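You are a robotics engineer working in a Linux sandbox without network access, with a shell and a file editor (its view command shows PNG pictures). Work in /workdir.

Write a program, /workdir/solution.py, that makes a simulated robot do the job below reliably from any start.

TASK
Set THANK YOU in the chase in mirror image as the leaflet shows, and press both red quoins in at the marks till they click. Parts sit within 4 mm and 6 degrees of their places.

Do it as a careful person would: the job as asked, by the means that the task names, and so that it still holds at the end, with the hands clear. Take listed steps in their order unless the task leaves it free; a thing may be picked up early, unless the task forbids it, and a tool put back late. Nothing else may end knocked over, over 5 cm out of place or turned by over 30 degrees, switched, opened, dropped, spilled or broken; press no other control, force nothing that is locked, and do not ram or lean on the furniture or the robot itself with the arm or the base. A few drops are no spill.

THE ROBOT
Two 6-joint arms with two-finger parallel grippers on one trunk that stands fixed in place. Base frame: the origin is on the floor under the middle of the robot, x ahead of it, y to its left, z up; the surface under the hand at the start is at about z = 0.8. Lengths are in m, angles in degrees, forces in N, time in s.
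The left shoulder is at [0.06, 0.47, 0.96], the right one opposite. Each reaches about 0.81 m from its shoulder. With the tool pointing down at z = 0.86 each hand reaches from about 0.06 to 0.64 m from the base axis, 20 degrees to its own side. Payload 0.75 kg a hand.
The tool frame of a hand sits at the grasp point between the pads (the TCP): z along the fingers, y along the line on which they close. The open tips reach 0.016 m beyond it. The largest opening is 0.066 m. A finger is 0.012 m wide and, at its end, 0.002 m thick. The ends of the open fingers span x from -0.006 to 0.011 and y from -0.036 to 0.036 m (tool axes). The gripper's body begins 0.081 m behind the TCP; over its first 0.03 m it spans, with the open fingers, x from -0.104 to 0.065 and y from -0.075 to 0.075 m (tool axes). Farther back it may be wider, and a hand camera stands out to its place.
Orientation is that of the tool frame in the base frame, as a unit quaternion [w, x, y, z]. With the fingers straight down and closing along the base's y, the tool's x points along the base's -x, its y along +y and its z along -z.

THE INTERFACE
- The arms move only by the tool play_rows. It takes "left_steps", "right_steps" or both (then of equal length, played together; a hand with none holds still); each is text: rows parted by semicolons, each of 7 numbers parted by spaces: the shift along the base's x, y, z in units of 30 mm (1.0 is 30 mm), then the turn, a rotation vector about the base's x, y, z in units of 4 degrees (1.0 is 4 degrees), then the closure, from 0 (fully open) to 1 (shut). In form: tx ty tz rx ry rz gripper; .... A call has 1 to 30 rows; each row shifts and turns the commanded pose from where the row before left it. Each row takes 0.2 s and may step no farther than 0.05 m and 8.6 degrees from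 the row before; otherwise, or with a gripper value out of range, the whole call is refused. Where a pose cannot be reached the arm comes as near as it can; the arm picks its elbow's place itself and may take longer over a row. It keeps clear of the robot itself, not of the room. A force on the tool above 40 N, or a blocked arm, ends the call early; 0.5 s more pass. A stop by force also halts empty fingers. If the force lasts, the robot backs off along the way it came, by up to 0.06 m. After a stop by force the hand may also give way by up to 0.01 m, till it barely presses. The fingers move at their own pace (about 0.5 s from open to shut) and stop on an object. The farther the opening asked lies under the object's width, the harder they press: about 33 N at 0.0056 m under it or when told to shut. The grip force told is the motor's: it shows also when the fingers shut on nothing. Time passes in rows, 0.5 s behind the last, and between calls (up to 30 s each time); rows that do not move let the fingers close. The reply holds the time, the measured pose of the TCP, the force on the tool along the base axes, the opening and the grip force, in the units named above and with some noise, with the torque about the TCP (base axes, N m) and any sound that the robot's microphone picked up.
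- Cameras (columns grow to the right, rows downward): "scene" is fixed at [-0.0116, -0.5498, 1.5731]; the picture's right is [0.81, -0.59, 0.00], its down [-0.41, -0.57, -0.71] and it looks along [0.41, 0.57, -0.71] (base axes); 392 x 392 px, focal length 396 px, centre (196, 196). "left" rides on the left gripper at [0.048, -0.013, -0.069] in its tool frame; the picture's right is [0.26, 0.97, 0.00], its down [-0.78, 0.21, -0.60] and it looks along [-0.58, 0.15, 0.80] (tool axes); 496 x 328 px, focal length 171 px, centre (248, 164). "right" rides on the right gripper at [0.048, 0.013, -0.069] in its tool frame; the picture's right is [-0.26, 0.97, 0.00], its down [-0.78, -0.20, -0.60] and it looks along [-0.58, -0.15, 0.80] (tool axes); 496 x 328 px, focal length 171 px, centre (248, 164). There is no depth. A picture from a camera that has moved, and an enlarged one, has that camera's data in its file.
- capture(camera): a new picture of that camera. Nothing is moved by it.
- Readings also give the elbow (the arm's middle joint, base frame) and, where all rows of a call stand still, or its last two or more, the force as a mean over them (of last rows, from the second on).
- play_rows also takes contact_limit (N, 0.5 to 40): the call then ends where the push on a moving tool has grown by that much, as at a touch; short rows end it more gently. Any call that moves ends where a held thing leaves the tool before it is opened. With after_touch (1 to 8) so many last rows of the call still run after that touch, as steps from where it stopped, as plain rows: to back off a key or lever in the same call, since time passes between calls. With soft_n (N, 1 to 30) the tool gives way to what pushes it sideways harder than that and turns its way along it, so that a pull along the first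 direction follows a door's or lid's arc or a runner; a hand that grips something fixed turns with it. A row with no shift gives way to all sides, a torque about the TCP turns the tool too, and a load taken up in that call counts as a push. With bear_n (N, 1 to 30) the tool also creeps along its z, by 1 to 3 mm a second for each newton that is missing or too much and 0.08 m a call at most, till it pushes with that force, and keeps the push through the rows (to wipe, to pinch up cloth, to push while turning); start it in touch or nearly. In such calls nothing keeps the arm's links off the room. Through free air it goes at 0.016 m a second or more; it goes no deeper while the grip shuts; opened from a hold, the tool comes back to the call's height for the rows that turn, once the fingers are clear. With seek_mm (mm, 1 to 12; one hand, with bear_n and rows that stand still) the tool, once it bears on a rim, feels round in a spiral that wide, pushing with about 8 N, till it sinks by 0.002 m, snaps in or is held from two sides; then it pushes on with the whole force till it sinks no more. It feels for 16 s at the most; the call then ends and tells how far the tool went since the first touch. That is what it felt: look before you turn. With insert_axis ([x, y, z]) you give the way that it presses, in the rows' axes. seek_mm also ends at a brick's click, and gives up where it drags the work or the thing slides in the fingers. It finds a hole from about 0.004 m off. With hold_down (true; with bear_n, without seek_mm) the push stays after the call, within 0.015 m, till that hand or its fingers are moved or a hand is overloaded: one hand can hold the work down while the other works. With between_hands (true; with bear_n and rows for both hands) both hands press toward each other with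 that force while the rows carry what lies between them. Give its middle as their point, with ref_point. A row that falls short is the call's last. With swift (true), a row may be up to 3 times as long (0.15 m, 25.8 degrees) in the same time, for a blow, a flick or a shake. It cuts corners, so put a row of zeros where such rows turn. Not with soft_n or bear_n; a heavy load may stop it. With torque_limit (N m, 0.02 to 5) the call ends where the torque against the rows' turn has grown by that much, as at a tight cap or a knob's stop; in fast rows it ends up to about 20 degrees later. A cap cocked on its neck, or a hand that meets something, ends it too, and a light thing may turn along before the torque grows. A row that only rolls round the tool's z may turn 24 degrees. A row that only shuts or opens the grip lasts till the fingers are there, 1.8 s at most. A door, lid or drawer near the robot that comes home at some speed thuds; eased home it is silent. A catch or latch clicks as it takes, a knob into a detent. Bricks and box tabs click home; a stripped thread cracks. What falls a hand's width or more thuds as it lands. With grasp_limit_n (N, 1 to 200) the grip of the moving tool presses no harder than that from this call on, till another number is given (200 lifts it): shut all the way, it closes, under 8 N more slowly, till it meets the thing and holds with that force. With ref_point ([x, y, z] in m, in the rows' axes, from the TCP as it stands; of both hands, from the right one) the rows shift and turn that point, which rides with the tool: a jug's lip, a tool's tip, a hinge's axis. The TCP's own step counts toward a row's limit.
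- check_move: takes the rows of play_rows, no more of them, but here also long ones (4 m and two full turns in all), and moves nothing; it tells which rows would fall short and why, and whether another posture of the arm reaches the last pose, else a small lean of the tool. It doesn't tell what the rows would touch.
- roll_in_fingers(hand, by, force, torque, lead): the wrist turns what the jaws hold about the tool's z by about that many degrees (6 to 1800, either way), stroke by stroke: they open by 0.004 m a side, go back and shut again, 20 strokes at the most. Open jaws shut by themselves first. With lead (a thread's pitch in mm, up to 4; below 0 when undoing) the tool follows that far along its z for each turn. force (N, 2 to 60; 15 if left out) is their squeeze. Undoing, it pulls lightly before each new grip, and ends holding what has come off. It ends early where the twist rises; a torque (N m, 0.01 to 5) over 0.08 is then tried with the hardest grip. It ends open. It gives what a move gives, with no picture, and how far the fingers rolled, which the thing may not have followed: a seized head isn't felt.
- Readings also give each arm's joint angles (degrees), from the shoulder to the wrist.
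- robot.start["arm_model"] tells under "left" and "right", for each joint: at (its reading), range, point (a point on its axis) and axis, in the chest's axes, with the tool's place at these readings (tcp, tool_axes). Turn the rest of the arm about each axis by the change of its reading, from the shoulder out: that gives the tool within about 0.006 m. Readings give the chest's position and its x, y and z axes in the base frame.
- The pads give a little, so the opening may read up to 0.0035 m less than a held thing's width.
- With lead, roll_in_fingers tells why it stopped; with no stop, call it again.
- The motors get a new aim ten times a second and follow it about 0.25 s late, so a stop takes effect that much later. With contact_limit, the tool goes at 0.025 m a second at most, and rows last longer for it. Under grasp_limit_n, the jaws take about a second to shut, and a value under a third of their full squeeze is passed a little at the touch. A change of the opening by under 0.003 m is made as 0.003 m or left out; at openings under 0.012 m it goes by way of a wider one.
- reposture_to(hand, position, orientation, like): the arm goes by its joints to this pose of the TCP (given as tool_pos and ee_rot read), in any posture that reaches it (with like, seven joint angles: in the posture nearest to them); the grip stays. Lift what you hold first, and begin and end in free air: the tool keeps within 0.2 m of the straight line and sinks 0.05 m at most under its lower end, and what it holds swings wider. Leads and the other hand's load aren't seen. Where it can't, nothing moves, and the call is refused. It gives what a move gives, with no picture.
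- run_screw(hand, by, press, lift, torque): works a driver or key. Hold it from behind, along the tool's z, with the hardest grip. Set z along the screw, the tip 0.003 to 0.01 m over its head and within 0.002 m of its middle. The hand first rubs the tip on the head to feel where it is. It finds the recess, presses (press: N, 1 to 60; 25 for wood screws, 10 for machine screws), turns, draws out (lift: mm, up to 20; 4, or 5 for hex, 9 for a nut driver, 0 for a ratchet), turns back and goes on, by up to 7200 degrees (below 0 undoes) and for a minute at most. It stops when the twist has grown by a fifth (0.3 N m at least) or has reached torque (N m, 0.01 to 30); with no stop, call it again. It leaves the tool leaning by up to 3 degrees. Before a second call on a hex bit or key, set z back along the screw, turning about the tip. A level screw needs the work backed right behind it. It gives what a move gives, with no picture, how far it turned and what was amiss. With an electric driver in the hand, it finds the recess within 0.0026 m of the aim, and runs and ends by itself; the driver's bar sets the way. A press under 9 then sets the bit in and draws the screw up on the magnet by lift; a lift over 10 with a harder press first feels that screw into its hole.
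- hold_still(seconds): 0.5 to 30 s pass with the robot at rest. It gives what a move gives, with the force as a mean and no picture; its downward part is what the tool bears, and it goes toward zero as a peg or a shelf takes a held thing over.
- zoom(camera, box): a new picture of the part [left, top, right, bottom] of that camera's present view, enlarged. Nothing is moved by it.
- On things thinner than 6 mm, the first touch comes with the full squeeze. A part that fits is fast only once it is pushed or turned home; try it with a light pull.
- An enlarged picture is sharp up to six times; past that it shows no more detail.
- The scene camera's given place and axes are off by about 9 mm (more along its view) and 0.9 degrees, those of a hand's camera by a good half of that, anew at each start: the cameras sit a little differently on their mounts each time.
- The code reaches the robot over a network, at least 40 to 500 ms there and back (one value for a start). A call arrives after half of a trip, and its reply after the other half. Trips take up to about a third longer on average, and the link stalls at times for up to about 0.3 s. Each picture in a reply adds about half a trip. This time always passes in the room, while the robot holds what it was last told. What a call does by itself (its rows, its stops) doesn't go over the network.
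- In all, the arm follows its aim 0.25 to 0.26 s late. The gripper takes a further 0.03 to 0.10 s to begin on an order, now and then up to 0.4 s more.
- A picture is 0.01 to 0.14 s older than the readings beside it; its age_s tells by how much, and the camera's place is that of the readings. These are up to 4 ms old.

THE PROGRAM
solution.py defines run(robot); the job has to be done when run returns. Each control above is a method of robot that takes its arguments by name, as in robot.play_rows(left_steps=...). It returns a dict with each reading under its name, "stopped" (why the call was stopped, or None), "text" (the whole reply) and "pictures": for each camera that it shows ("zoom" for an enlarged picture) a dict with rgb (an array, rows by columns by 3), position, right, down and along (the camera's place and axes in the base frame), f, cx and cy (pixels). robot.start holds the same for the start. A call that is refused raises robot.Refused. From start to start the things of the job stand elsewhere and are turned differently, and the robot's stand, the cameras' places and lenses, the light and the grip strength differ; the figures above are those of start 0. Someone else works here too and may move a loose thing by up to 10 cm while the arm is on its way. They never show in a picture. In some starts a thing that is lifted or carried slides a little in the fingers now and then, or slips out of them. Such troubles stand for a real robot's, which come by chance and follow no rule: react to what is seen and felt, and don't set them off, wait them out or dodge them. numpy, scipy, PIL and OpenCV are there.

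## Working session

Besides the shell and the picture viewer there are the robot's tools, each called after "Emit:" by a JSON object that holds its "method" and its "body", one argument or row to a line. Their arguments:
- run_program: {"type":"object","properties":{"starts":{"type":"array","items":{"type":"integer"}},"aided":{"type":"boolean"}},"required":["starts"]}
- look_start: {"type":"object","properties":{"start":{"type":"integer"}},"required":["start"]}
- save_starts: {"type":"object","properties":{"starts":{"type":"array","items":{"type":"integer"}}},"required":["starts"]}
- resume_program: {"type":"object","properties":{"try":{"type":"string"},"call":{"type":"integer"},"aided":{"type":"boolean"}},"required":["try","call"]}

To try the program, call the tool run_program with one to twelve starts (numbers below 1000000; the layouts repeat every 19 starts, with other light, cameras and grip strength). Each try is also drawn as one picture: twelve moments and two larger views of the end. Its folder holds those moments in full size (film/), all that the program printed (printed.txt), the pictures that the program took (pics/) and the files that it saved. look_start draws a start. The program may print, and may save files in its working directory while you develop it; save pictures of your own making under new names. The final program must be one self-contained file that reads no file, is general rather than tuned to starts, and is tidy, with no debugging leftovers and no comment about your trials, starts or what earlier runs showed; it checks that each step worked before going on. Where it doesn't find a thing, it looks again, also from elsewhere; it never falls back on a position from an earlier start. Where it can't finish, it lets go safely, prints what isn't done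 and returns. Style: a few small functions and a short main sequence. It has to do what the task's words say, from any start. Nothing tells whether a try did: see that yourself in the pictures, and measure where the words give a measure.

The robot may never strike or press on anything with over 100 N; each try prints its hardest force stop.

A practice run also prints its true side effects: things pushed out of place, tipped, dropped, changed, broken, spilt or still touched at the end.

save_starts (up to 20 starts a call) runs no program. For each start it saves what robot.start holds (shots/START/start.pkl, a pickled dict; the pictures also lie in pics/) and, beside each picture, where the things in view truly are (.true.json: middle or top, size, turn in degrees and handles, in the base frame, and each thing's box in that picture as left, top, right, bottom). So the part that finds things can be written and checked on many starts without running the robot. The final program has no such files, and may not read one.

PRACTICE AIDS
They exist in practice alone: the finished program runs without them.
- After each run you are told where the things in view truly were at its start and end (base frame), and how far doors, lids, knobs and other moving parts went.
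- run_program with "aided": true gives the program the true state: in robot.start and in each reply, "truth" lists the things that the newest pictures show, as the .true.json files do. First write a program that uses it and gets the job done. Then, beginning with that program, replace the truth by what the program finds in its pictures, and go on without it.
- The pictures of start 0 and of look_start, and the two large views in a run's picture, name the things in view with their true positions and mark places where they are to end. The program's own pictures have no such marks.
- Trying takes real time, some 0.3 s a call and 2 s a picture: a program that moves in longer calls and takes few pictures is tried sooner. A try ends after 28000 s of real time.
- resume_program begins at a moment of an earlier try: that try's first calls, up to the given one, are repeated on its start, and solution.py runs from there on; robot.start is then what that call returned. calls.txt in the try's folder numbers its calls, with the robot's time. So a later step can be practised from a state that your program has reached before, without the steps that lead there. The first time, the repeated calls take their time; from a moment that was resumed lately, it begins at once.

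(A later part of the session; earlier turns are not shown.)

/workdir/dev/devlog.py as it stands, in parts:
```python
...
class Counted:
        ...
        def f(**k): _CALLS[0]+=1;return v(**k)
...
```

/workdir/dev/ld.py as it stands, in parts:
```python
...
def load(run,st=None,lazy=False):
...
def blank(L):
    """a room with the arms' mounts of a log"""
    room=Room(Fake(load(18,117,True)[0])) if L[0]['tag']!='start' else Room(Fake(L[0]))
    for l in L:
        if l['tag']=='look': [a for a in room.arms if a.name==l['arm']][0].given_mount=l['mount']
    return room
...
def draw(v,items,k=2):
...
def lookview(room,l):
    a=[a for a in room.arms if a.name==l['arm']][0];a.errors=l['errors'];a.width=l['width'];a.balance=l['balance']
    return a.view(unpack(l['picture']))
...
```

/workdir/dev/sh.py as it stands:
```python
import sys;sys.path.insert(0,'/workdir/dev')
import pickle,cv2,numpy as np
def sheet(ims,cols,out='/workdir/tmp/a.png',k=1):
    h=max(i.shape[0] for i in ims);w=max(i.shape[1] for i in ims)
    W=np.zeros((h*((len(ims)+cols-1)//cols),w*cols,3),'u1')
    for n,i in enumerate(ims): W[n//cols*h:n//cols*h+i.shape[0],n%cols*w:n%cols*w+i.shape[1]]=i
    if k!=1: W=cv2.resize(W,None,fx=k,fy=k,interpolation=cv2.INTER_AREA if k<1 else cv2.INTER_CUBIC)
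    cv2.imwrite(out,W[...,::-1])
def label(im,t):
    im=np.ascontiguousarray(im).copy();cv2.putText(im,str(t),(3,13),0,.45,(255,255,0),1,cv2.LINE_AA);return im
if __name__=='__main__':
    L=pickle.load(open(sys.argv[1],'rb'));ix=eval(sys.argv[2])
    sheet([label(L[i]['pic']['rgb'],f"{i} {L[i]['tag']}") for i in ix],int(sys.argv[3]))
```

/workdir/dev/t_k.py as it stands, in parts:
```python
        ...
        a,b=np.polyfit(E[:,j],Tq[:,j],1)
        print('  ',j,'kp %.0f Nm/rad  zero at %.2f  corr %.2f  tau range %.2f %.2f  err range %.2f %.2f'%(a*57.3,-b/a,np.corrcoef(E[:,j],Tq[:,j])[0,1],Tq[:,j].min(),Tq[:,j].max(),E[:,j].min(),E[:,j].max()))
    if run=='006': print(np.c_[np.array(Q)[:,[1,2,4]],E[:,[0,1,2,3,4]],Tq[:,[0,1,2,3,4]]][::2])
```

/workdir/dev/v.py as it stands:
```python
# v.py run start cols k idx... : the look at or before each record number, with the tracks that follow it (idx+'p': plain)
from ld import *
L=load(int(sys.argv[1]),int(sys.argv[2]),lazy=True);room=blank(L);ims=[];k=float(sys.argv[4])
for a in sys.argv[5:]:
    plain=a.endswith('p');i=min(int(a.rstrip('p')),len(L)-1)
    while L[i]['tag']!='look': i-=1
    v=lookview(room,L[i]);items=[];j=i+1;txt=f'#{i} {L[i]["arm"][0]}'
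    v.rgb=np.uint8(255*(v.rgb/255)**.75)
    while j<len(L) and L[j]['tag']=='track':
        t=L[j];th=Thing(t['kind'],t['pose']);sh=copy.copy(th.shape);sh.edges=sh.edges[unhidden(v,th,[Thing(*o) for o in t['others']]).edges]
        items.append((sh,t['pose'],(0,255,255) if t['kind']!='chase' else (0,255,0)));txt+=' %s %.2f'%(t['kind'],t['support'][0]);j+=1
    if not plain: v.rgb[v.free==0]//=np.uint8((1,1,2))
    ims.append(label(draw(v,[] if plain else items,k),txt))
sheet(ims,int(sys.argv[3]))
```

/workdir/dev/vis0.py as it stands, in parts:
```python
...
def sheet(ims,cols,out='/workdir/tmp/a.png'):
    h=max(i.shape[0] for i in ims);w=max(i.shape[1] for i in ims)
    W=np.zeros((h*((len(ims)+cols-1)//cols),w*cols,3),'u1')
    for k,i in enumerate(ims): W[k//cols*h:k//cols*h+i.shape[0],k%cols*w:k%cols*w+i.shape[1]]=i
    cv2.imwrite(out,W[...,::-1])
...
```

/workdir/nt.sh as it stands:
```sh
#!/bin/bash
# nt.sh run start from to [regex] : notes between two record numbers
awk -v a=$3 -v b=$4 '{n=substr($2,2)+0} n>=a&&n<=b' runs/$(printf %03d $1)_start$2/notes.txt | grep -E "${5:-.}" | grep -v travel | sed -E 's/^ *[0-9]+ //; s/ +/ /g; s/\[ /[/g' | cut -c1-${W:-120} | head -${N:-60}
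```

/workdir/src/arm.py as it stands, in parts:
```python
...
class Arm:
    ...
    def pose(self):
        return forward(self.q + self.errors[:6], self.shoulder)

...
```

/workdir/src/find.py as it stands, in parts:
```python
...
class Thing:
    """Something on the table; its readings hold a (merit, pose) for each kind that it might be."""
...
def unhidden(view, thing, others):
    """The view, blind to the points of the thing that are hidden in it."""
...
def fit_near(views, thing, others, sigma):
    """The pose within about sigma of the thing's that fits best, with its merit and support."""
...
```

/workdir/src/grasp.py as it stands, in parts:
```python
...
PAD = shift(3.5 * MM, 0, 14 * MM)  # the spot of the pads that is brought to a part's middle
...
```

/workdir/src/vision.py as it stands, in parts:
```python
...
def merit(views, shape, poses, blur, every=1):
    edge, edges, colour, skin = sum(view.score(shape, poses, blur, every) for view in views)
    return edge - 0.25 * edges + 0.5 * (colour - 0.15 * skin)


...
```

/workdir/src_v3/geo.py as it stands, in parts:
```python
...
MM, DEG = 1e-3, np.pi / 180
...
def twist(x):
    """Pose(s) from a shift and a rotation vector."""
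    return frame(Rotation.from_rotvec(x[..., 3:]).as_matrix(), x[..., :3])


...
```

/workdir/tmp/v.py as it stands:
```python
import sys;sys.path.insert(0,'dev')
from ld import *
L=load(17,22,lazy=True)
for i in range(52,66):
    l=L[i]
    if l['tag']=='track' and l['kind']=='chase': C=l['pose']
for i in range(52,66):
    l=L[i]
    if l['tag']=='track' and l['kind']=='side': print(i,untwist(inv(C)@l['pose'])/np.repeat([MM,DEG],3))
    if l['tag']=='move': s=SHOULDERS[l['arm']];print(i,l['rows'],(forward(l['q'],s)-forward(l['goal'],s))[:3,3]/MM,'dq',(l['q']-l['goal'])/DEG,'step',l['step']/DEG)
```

```bash
cd /workdir && N=48 W=130 ./nt.sh 29 145 720 965 'lock|bear|unsn|inserted|plan|TROUBLE|clasp|JUMP'; echo ...;  N=20 W=130 ./nt.sh 29 145 1209 1250 'lock|bear|unsn|inserted|plan|TROUBLE|clasp|JUMP'; N=12 ./nt.sh 29 145 560 720 'slid'
```

```text
#720 plan quoin left insert (6.662 4.344)
#726 clasp quoin 30.400 [0.2 1. -2.3 0.1 0. -0.3]
#730 plan quoin left insert (1.710)
#731 TROUBLE the left arm was stopped on its way
#747 plan quoin left insert (11.202 0.693)
#752 clasp quoin 30.400 [0.2 -1.8 0.6 0.3 0.3 -0.2]
#756 plan quoin left insert (0.445)
#760 track quoin [0.2 -4.9 -3.3 -4.1 0.1 0.3] 0.590 gain [16. -2. 2. 2. -7.] JUMP1
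#766 inserted quoin (1.571 0 0) rise 1.364 2.068 [-2.2 -2.4 4.7 -1.1 0.5 -0.1]
#766 lock [2.0346 2.0849 1.7142] [0.3152 0.7737 0.7036]
#766 bear 29 True [-2.4035 0.1882 -1.4006]
#768 plan quoin left set_down (8.175)
#773 clasp quoin 31.100 [-1.4 0.8 0.1 -10. 0.1 0.3]
#777 plan quoin left set_down (5.022)
#786 plan quoin left insert (2.036)
#791 clasp quoin 30.700 [-0.6 2.1 0.7 -0.2 -0.1 -0. ]
#795 plan quoin left insert (1.749)
#805 inserted quoin (1.571 0 0) rise 4.911 5.480 [-5. 2.2 8.2 -0.7 0.5 -0.5]
#805 lock [4.8599 -2.4289 5.1946] [0.3758 0.7404 0.5685]
#805 bear 35 False [-3.1265 -0.3281 -2.5048]
#809 unsnapped [7.0071 -5.2868 6.941 ] [0.3318 0.6798 0.3653]
#814 lock [3.2537 -4.9298 2.4827] [0.1422 0.3423 0.1282]
#814 bear 35 False [-6.7092 0.7724 -11.0974]
#818 unsnapped [2.5677 -11.5905 -7.2785] [0.5517 0.8445 1.1252]
#823 lock [2.9177 2.462 10.1964] [0.591 0.466 1.0369]
#823 bear 45 False [-12.3466 0.8215 -18.663 ]
#827 unsnapped [1.4381 -10.0584 -8.3544] [0.1978 2.1365 0.7184]
#832 lock [3.916 2.8753 13.886 ] [0.8952 0.3377 1.3078]
#832 bear 45 False [-10.4545 4.482 -22.3301]
#836 unsnapped [0.6497 -6.7522 -8.3989] [0.4625 1.7289 1.1459]
#841 lock [2.8745 1.686 10.6922] [0.4235 0.2023 0.6834]
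#841 bear 45 False [-10.1254 6.4457 -18.8721]
#845 unsnapped [-2.767 -7.8794 -7.4564] [0.4248 2.3704 0.8681]
#850 lock [3.003 2.8988 13.1208] [0.8299 0.4492 1.3371]
#850 bear 45 False [-10.3878 5.4389 -21.3703]
#854 unsnapped [-0.9336 -6.6303 -3.8182] [0.2484 1.3116 0.8907]
#859 lock [4.1414 3.821 12.8256] [0.7385 0.4753 1.2529]
#859 bear 45 False [-11.2884 4.9493 -21.2611]
#863 unsnapped [2.6881 -5.8556 -0.314 ] [0.4696 1.0429 0.9149]
#868 lock [5.2562 2.2566 13.1006] [0.4947 0.5823 0.9265]
#868 bear 45 False [-8.8521 4.0218 -21.8702]
#872 unsnapped [3.0216 -3.6485 -3.8925] [0.6097 2.1497 1.2722]
#877 TROUBLE the quoin does not snap
#878 plan quoin left insert (2.423)
#888 inserted quoin (1.571 0 0) rise 2.655 3.172 [-4.2 -0.6 5.9 -0.4 0.5 0.2]
#888 lock [4.0751 0.4605 2.9131] [0.3312 0.3322 0.5177]
#888 bear 35 False [-4.9996 2.6462 -11.4531]
#892 unsnapped [3.1873 -3.6741 -7.6702] [0.3378 0.6615 0.543 ]
...
#1209 TROUBLE the quoin does not snap
#1210 plan quoin left set_down (4.527)
#1211 TROUBLE the left arm was stopped on its way
#1227 plan quoin left insert (5.269)
#1232 clasp quoin 30.400 [0.9 -0.4 -1. -0. 0.2 -0.1]
#1236 plan quoin left insert (3.899)
#1246 inserted quoin (1.571 0 0) rise 0.895 1.089 [-1.7 -0.4 4. -0.4 0.1 0.5]
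#1246 lock [1.6988 0.2873 0.9919] [0.1702 0.6049 0.1938]
#1246 bear 35 True [-1.622 0.9154 -1.4843]
#619 slid 2.550 3.442
#663 slid -2.231 -1.402
#707 slid 0.993 1.411
```

```bash
cd /workdir && python3 dev/v.py 29 134 2 1.4 809 813 818 822 826 831
```

```text
(no output)
```

View /workdir/tmp/a.png

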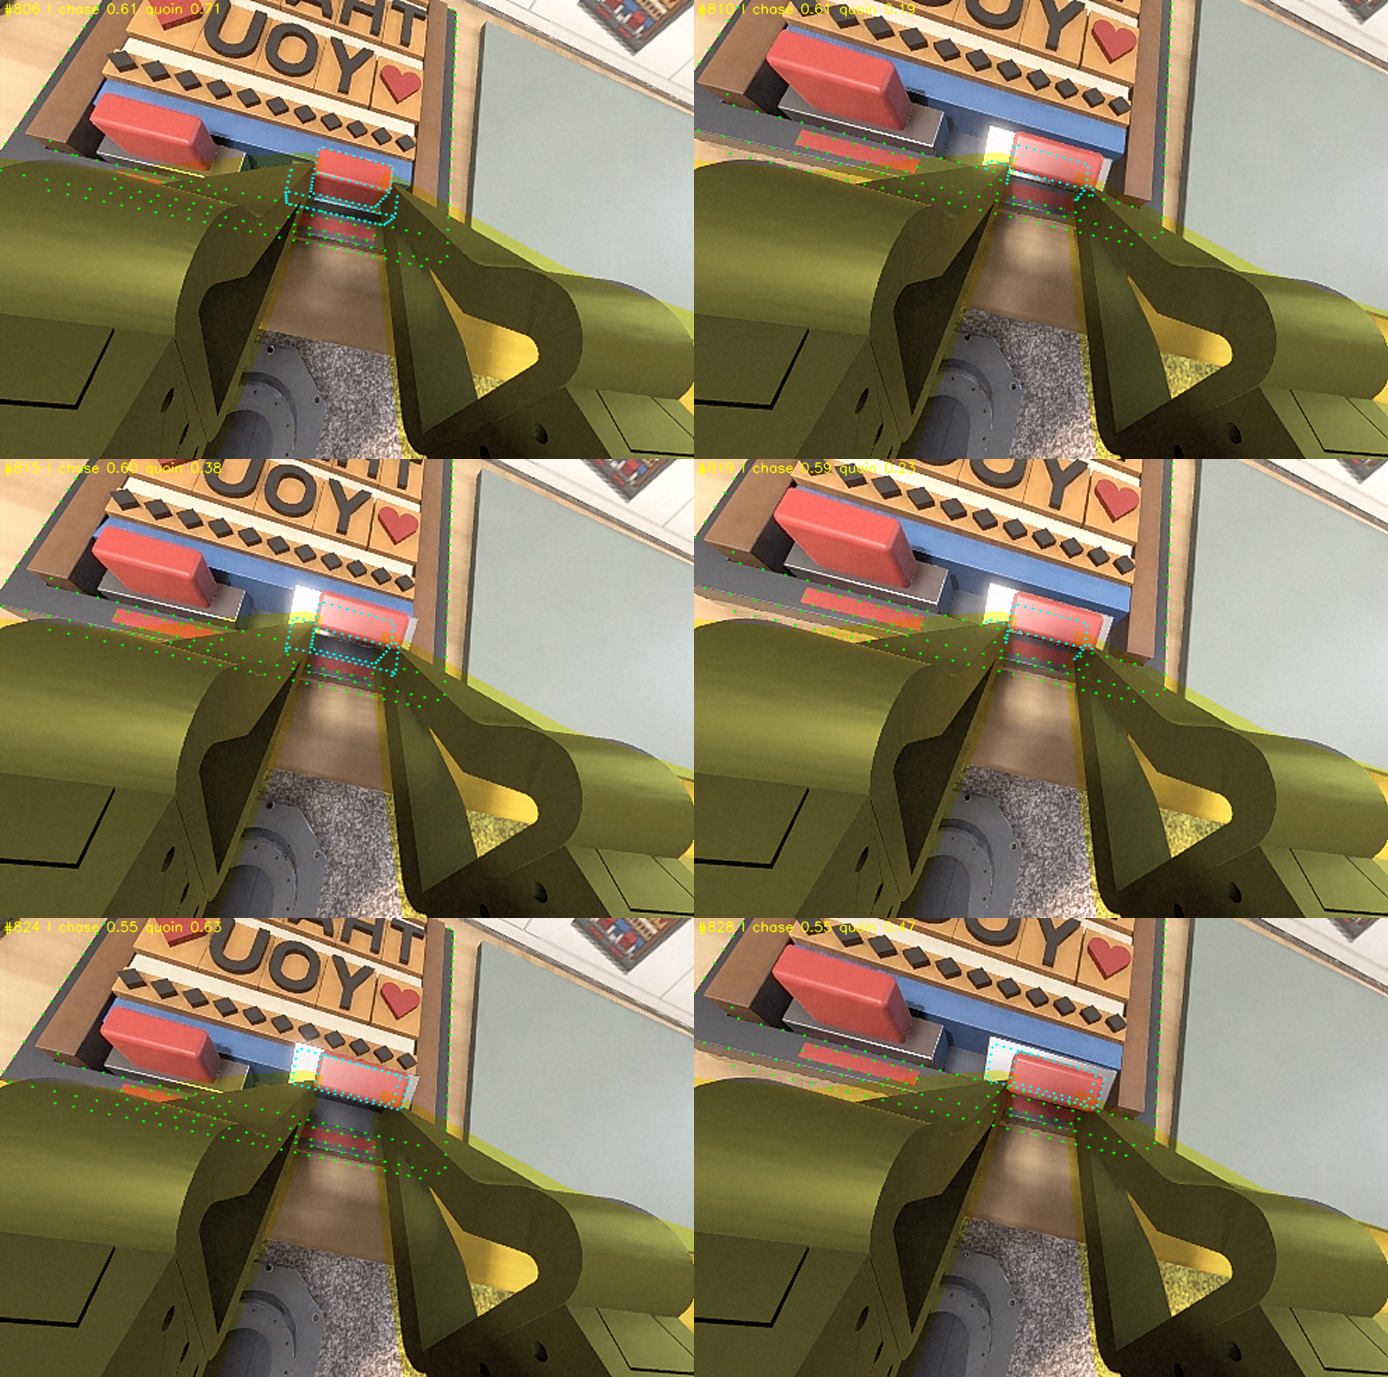

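```bash
cd /workdir && for f in runs/02[4-9]_start*/notes.txt; do awk -v n=$(echo $f | sed 's/runs.//;s/_start/:/;s/.notes.txt//') '/inserted quoin/{k=0} / lock /{k++; l=$0; sub(/.* lock /,"",l); sub(/\].*/,"]",l)} / bear /{b=$0; sub(/.* bear /,"",b); if(k<=2) print n,k,l,b}' $f; done | sed -E 's/([0-9]\.[0-9])[0-9]+/\1/g; s/ +/ /g; s/\[ /[/g' | head -70; cat dev/t_stiff2.py | head -20
```

```text
028:136 1 [0.9 2.9 3.1] 29 True [-2.0 1.0 -1.8]
028:136 1 [1.5 1.6 1.3] 35 True [-1.5 1.5 -1.3]
028:142 1 [1.1 2.1 1.4] 35 False [0.2 0.2 -0.3]
028:142 2 [0.7 0.5 2.6] 29 True [-0.0 0.7 -1.3]
028:142 1 [1.4 2.5 2.1] 35 True [-2.4 1.4 -1.9]
028:143 1 [1.2 2.0 1.5] 29 True [-1.9 1.7 -0.3]
028:143 1 [2.3 1.9 5.4] 35 False [-0.1 0.5 -1.4]
028:143 2 [0.6 0.0 3.8] 29 True [-0.6 1.7 -1.1]
028:149 1 [0.9 0.6 1.7] 29 True [-1.0 0.3 -1.7]
028:149 1 [0.0 1.7 2.8] 35 True [-2.3 -0.1 -2.3]
029:134 1 [0.9 1.8 1.7] 29 True [-2.1 0.2 -1.7]
029:134 1 [1.8 1.9 0.5] 35 False [-10.3 -0.2 -14.4]
029:134 2 [4.1 -6.3 0.1] 35 False [-2.0 3.8 -13.3]
029:134 1 [1.2 1.3 3.9] 35 False [-0.6 -1.8 -4.0]
029:134 2 [0.7 0.1 2.5] 29 True [-0.1 -0.1 -2.1]
029:139 1 [0.6 0.0 1.9 ] 35 True [-0.2 0.8 -1.5]
029:139 1 [1.0 0.1 1.0] 29 True [0.2 0.8 -1.4]
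029:140 1 [2.8 0.5 1.1] 35 True [-2.7 0.0 -4.1]
029:140 1 [1.4 1.4 1.8] 29 True [-0.6 0.0 -2.0]
029:145 1 [2.0 2.0 1.7] 29 True [-2.4 0.1 -1.4]
029:145 1 [4.8 -2.4 5.1] 35 False [-3.1 -0.3 -2.5]
029:145 2 [3.2 -4.9 2.4] 35 False [-6.7 0.7 -11.0]
029:145 1 [4.0 0.4 2.9] 35 False [-4.9 2.6 -11.4]
029:145 2 [2.5 -1.5 0.6] 35 False [-5.8 3.3 -9.2]
029:145 1 [3.5 0.0 3.5] 35 False [-5.8 2.6 -12.2]
029:145 2 [2.6 0.5 1.5 ] 35 False [-4.2 2.0 -10.5]
029:145 1 [0.7 1.0 0.5] 35 False [-5.8 3.8 -9.4]
029:145 2 [2.5 0.3 5.5] 35 False [-5.5 2.9 -13.9]
029:145 1 [1.1 -0.2 -3.1] 35 False [-3.0 1.5 -5.5]
029:145 2 [3.3 -1.6 1.7] 35 False [-6.0 1.2 -10.5]
029:145 1 [1.6 0.2 0.9] 35 True [-1.6 0.9 -1.4]
from ld import *
L=[l for l in load(int(sys.argv[1]),117) if l['tag']=='press'];S=SHOULDERS['left'];T=[];D=[]
for l in L:
    q=l['q'];P=forward(q,S);J=np.array([np.r_[(forward(q+1e-5*e,S)-P)[:3,3],untwist(forward(q+1e-5*e,S)@inv(P))[3:]] for e in np.eye(6)])/1e-5
    T.append(-J@np.r_[l['F'],l['M']]);D.append((l['aim']-q-sag(q))/DEG);print(l['want'],l['F'],l['tip'][:3]/MM,D[-1],T[-1])
T,D=np.array(T),np.array(D)
for j in range(6): print(j,np.polyfit(D[:,j],T[:,j],1),np.corrcoef(D[:,j],T[:,j])[0,1])
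```

```bash
cd /workdir && cat > dev/vc.py <<'EOF'
# vc.py run start cols k idx... : like v.py, cropped round the fingertips (x0,y0,x1,y1 from env BOX)
from ld import *
L=load(int(sys.argv[1]),int(sys.argv[2]),lazy=True);room=blank(L);ims=[];k=float(sys.argv[4]);B=eval(os.environ.get('BOX','(150,50,350,190)'))
for a in sys.argv[5:]:
    plain=a.endswith('p');i=min(int(a.rstrip('p')),len(L)-1)
    while L[i]['tag']!='look': i-=1
    v=lookview(room,L[i]);items=[];j=i+1;txt=f'#{i} {L[i]["arm"][0]}'
    v.rgb=np.uint8(255*(v.rgb/255)**.75)
    while j<len(L) and L[j]['tag']=='track':
        t=L[j];th=Thing(t['kind'],t['pose']);sh=copy.copy(th.shape);sh.edges=sh.edges[unhidden(v,th,[Thing(*o) for o in t['others']]).edges]
        items.append((sh,t['pose'],(0,255,255) if t['kind']!='chase' else (0,255,0)));txt+=' %s %.2f'%(t['kind'],t['support'][0]);j+=1
    ims.append(label(draw(v,[] if plain else items,k)[int(B[1]*k):int(B[3]*k),int(B[0]*k):int(B[2]*k)].copy(),txt))
sheet(ims,int(sys.argv[3]))
EOF
python3 dev/vc.py 29 145 3 2.2 795 800 805 809 814 818 888 892 1246; N=30 W=130 ./nt.sh 29 145 795 820 'track quoin'
```

```text
#799 track quoin [-0. 0.9 0. -0.2 0. 0. ] 0.516 gain [1. -1. 3. 4. -4.] 
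#804 track quoin [-0. 1. 0. -0.4 0. 0. ] 0.505 gain [4. -3. -3. 1. 2.] 
#808 track quoin [-0. 0.5 0. -0.1 -0. -0. ] 0.301 gain [2. 5. 3. 4. 6.] 
#813 track quoin [-0. 0.5 0.1 0.2 -0. -0.1] 0.333 gain [1. 5. -1. 3. 3.] 
#817 track quoin [0. 0. -0. -0. -0. -0.] -0.038 gain [0. 9. 2. 4. 6.] 
```

View /workdir/tmp/a.png

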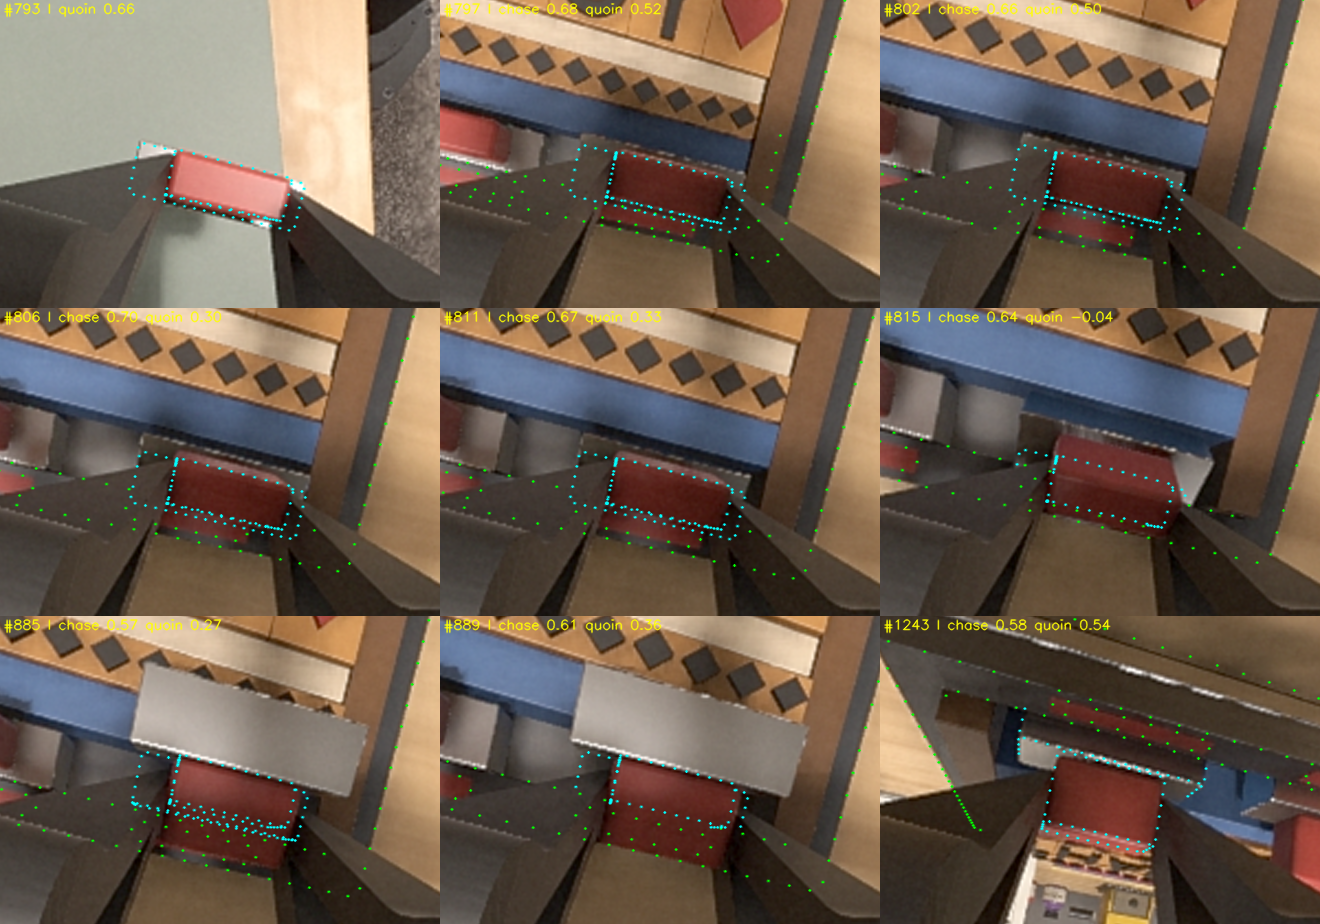

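```bash
cd /workdir && cat runs/02[89]_start*/notes.txt | grep "clasp quoin" | awk '{print int($5/5)*5}' | sort | uniq -c
cat > dev/t_sw.py <<'EOF'
# swing scan on logged in-hand looks: t_sw.py run start idx...
from ld import *
L=load(int(sys.argv[1]),int(sys.argv[2]),lazy=True);room=blank(L);ims=[];B=(150,50,350,190);k=2.2
for a in sys.argv[3:]:
    i=int(a)
    while not(L[i]['tag']=='track' and L[i]['kind']!='chase'): i-=1
    t=L[i];j=i
    while not(L[j]['tag']=='look' and (j==i-1 or L[j]['arm']==L[j]['arm'])): j-=1
    v=lookview(room,L[j]);arm=[a for a in room.arms if a.name==L[j]['arm']][0]
    tool=v.camera@inv(arm.mount);part=Thing(t['kind'],t['before']);first=inv(part.pose)@tool;others=[Thing(*o) for o in t['others']]
    t0=time.time()
    G=np.array(list(itertools.product(range(-6,7,2),[0],range(-8,9,2),[0],range(-100,101,5),[0])))*np.repeat([MM,DEG],3)
    moves=first@PAD@twist(G)@inv(first@PAD)
    m=merit([v],part.shape,part.pose@moves,1.4*MM);o=np.argsort(-m)
    best=[o[0]]
    for c in o[:400]:
        if all(abs(G[c,4]-G[b,4])>12*DEG for b in best): best.append(c)
    best=best[:3];t1=time.time()
    fits=[fit_near([v],Thing(part.kind,part.pose@mv),others,2*t['sigma']) for mv in [np.eye(4)]+[moves[b] for b in best]]
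    print(a,'%.2f %.2f'%(t1-t0,time.time()-t1),[(G[b,[0,2,4]]/(MM,MM,DEG)).round().astype(int).tolist() for b in best],[(round(f[1]),round(f[2],2)) for f in fits])
    M=max(fits,key=lambda f:f[1])[0];v.rgb=np.uint8(255*(v.rgb/255)**.6)
    ims.append(label(draw(v,[(part.shape,M)],k)[int(B[1]*k):int(B[3]*k),int(B[0]*k):int(B[2]*k)].copy(),a))
sheet(ims,3)
EOF
python3 dev/t_sw.py 29 145 795 800 805 809 814 818 888 892 1246
```

```text
      3 10
     27 30
      4 50
795 0.12 0.13 [[-4, 8, 0], [-4, 8, 15], [0, 8, -15]] [(19, np.float32(0.69)), (22, np.float32(0.74)), (11, np.float32(0.39)), (3, np.float32(0.3))]
800 0.10 0.14 [[-6, 8, 55], [-4, 6, 15], [-6, 6, -65]] [(14, np.float32(0.56)), (26, np.float32(0.59)), (19, np.float32(0.53)), (14, np.float32(0.49))]
805 0.09 0.13 [[-2, 2, 65], [-4, 8, 80], [-6, 0, 30]] [(12, np.float32(0.56)), (20, np.float32(0.47)), (17, np.float32(0.45)), (12, np.float32(0.45))]
809 0.08 0.14 [[0, 4, 70], [-6, 6, 30], [-4, 6, 50]] [(7, np.float32(0.27)), (14, np.float32(0.39)), (15, np.float32(0.49)), (14, np.float32(0.42))]
814 0.11 0.14 [[2, -2, 70], [0, 0, 85], [-6, 6, 30]] [(10, np.float32(0.43)), (18, np.float32(0.46)), (17, np.float32(0.46)), (15, np.float32(0.48))]
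818 0.08 0.13 [[6, -2, 40], [6, 8, 15], [-6, 6, 0]] [(3, np.float32(0.01)), (17, np.float32(0.52)), (7, np.float32(0.4)), (15, np.float32(0.53))]
888 0.09 0.16 [[-2, -4, -35], [4, -8, 95], [-6, -6, -10]] [(6, np.float32(0.28)), (20, np.float32(0.56)), (19, np.float32(0.51)), (13, np.float32(0.54))]
892 0.08 0.16 [[4, -8, 95], [0, 8, 5], [0, -8, -35]] [(9, np.float32(0.43)), (19, np.float32(0.53)), (13, np.float32(0.46)), (14, np.float32(0.42))]
1246 0.08 0.13 [[0, -2, -5], [-4, 8, 35], [-2, 4, 10]] [(20, np.float32(0.54)), (20, np.float32(0.52)), (11, np.float32(0.39)), (18, np.float32(0.53))]
```

View /workdir/tmp/a.png

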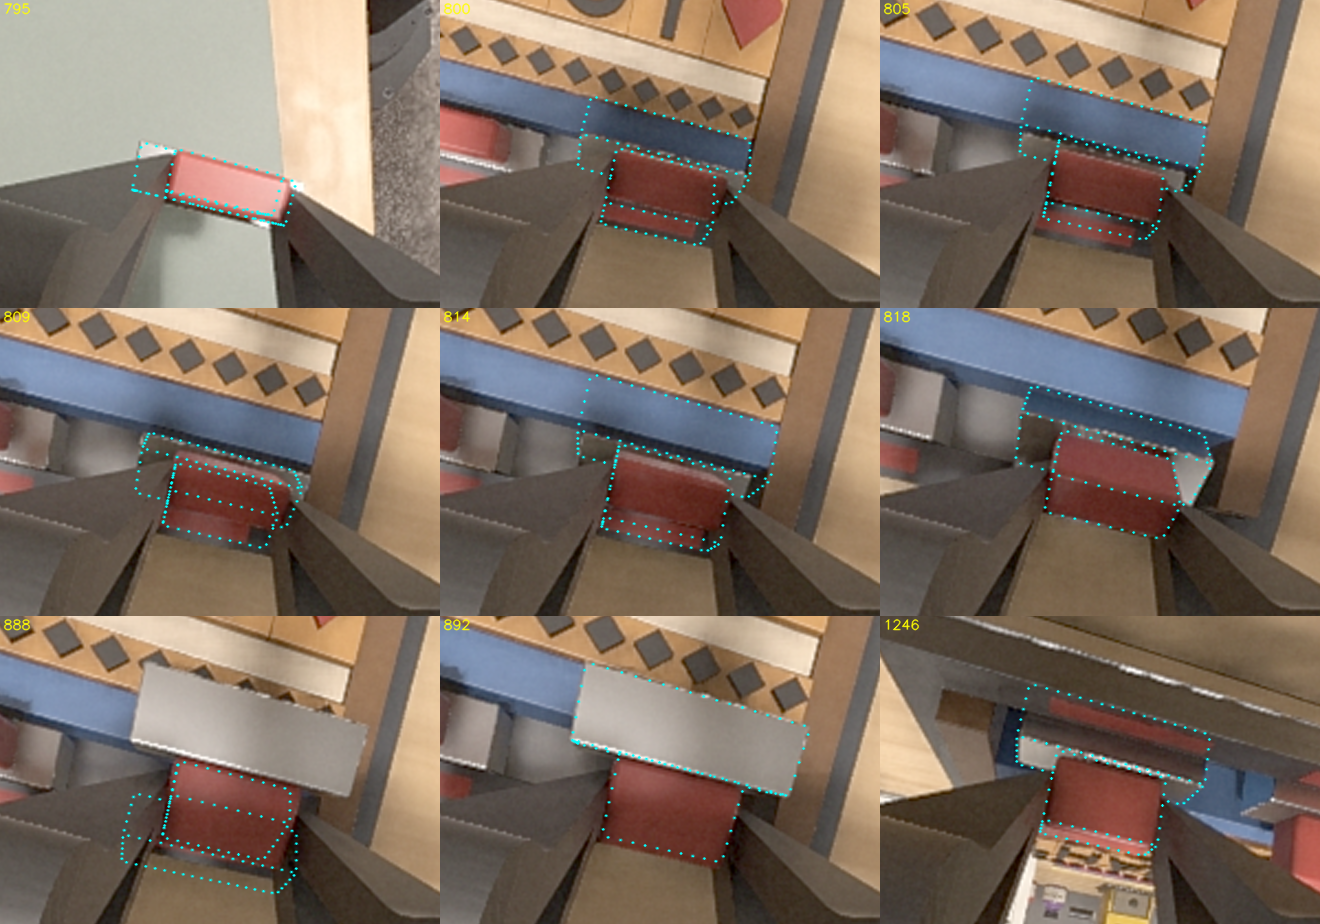

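```bash
cd /workdir && for a in "134 150 215" "134 555 640" "139 206 250" "145 61 120" "145 181 230" "145 355 390"; do echo == $a; N=12 W=125 ./nt.sh 29 $a 'inserted|slid' | sed -E 's/([0-9]\.[0-9])[0-9]+/\1/g'; done; python3 dev/v.py 29 134 3 0.92 168 172 175 192 575 586 597 608 619
```

```text
== 134 150 215
#174 inserted border (3.1 0.0 10) rise 0.3 19.2 [-4.6 5.1 12.2 0.4 8.2 0. ]
#191 inserted border (3.1 0.0 20) rise 0.3 18.1 [-3.6 9.5 9.8 1.2 7.8 -0.6]
#208 inserted border (3.1 0.0 20) rise 0.2 1.1 [-1.1 4.4 2.4 0.7 -0.4 -0.2]
== 134 555 640
#574 inserted heart (0.0 0.0 0) rise 19.4 21.0 [2.8 7.2 23.3 1. -2.2 0.2]
#585 inserted heart (0.0 0.0 0) rise 19.2 20.3 [2.7 8.5 22.8 0.8 -1.5 0.6]
#596 inserted heart (0.0 0.0 0) rise 7.9 9.5 [-0.1 8.2 11.7 2.5 -0.2 -0.8]
#607 inserted heart (0.0 0.0 0) rise 17.5 18.3 [4.9 3.2 20.9 1.1 -0.3 -0.7]
#618 inserted heart (0.0 0.0 0) rise 18.6 19.3 [5.9 2.6 22. 0.9 0.3 -0.9]
#629 inserted heart (0.0 0.0 0) rise -3.8 -3.3 [-0.4 4.2 -0.6 0.6 0.3 -0.3]
== 139 206 250
#230 inserted border (0.0 0.0 0) rise 0.2 16.6 [1.9 -0.3 11.5 -0.3 -7. 0.6]
#247 inserted border (0.0 0.0 0) rise -1.7 2.0 [1. 1.9 3.2 0.5 1.6 0.1]
== 145 61 120
#98 inserted side (3.1 0.0 10) rise -0.4 10.4 [4.1 1.1 8.3 0.6 -4.1 0.1]
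#116 inserted side (3.1 0.0 18) rise -0.2 0.3 [-0.7 -1.7 2.7 -0.6 0.2 -0. ]
== 145 181 230
#205 inserted border (3.1 0.0 20) rise 0.9 18.6 [2.3 -5.6 11.7 -0.4 -7.6 -1.2]
#222 inserted border (3.1 0.0 20) rise -0.1 0.9 [1.1 -2.1 2.9 -0.7 0.6 -0.5]
== 145 355 390
#374 inserted N (0.0 0.0 10) rise 12.6 21.2 [-2.5 -11.3 18.7 -1.3 15.3 -0. ]
#385 inserted N (0.0 0.0 20) rise 0.1 0.4 [-0. -4.4 1.9 -0.3 -0.4 0.5]
```

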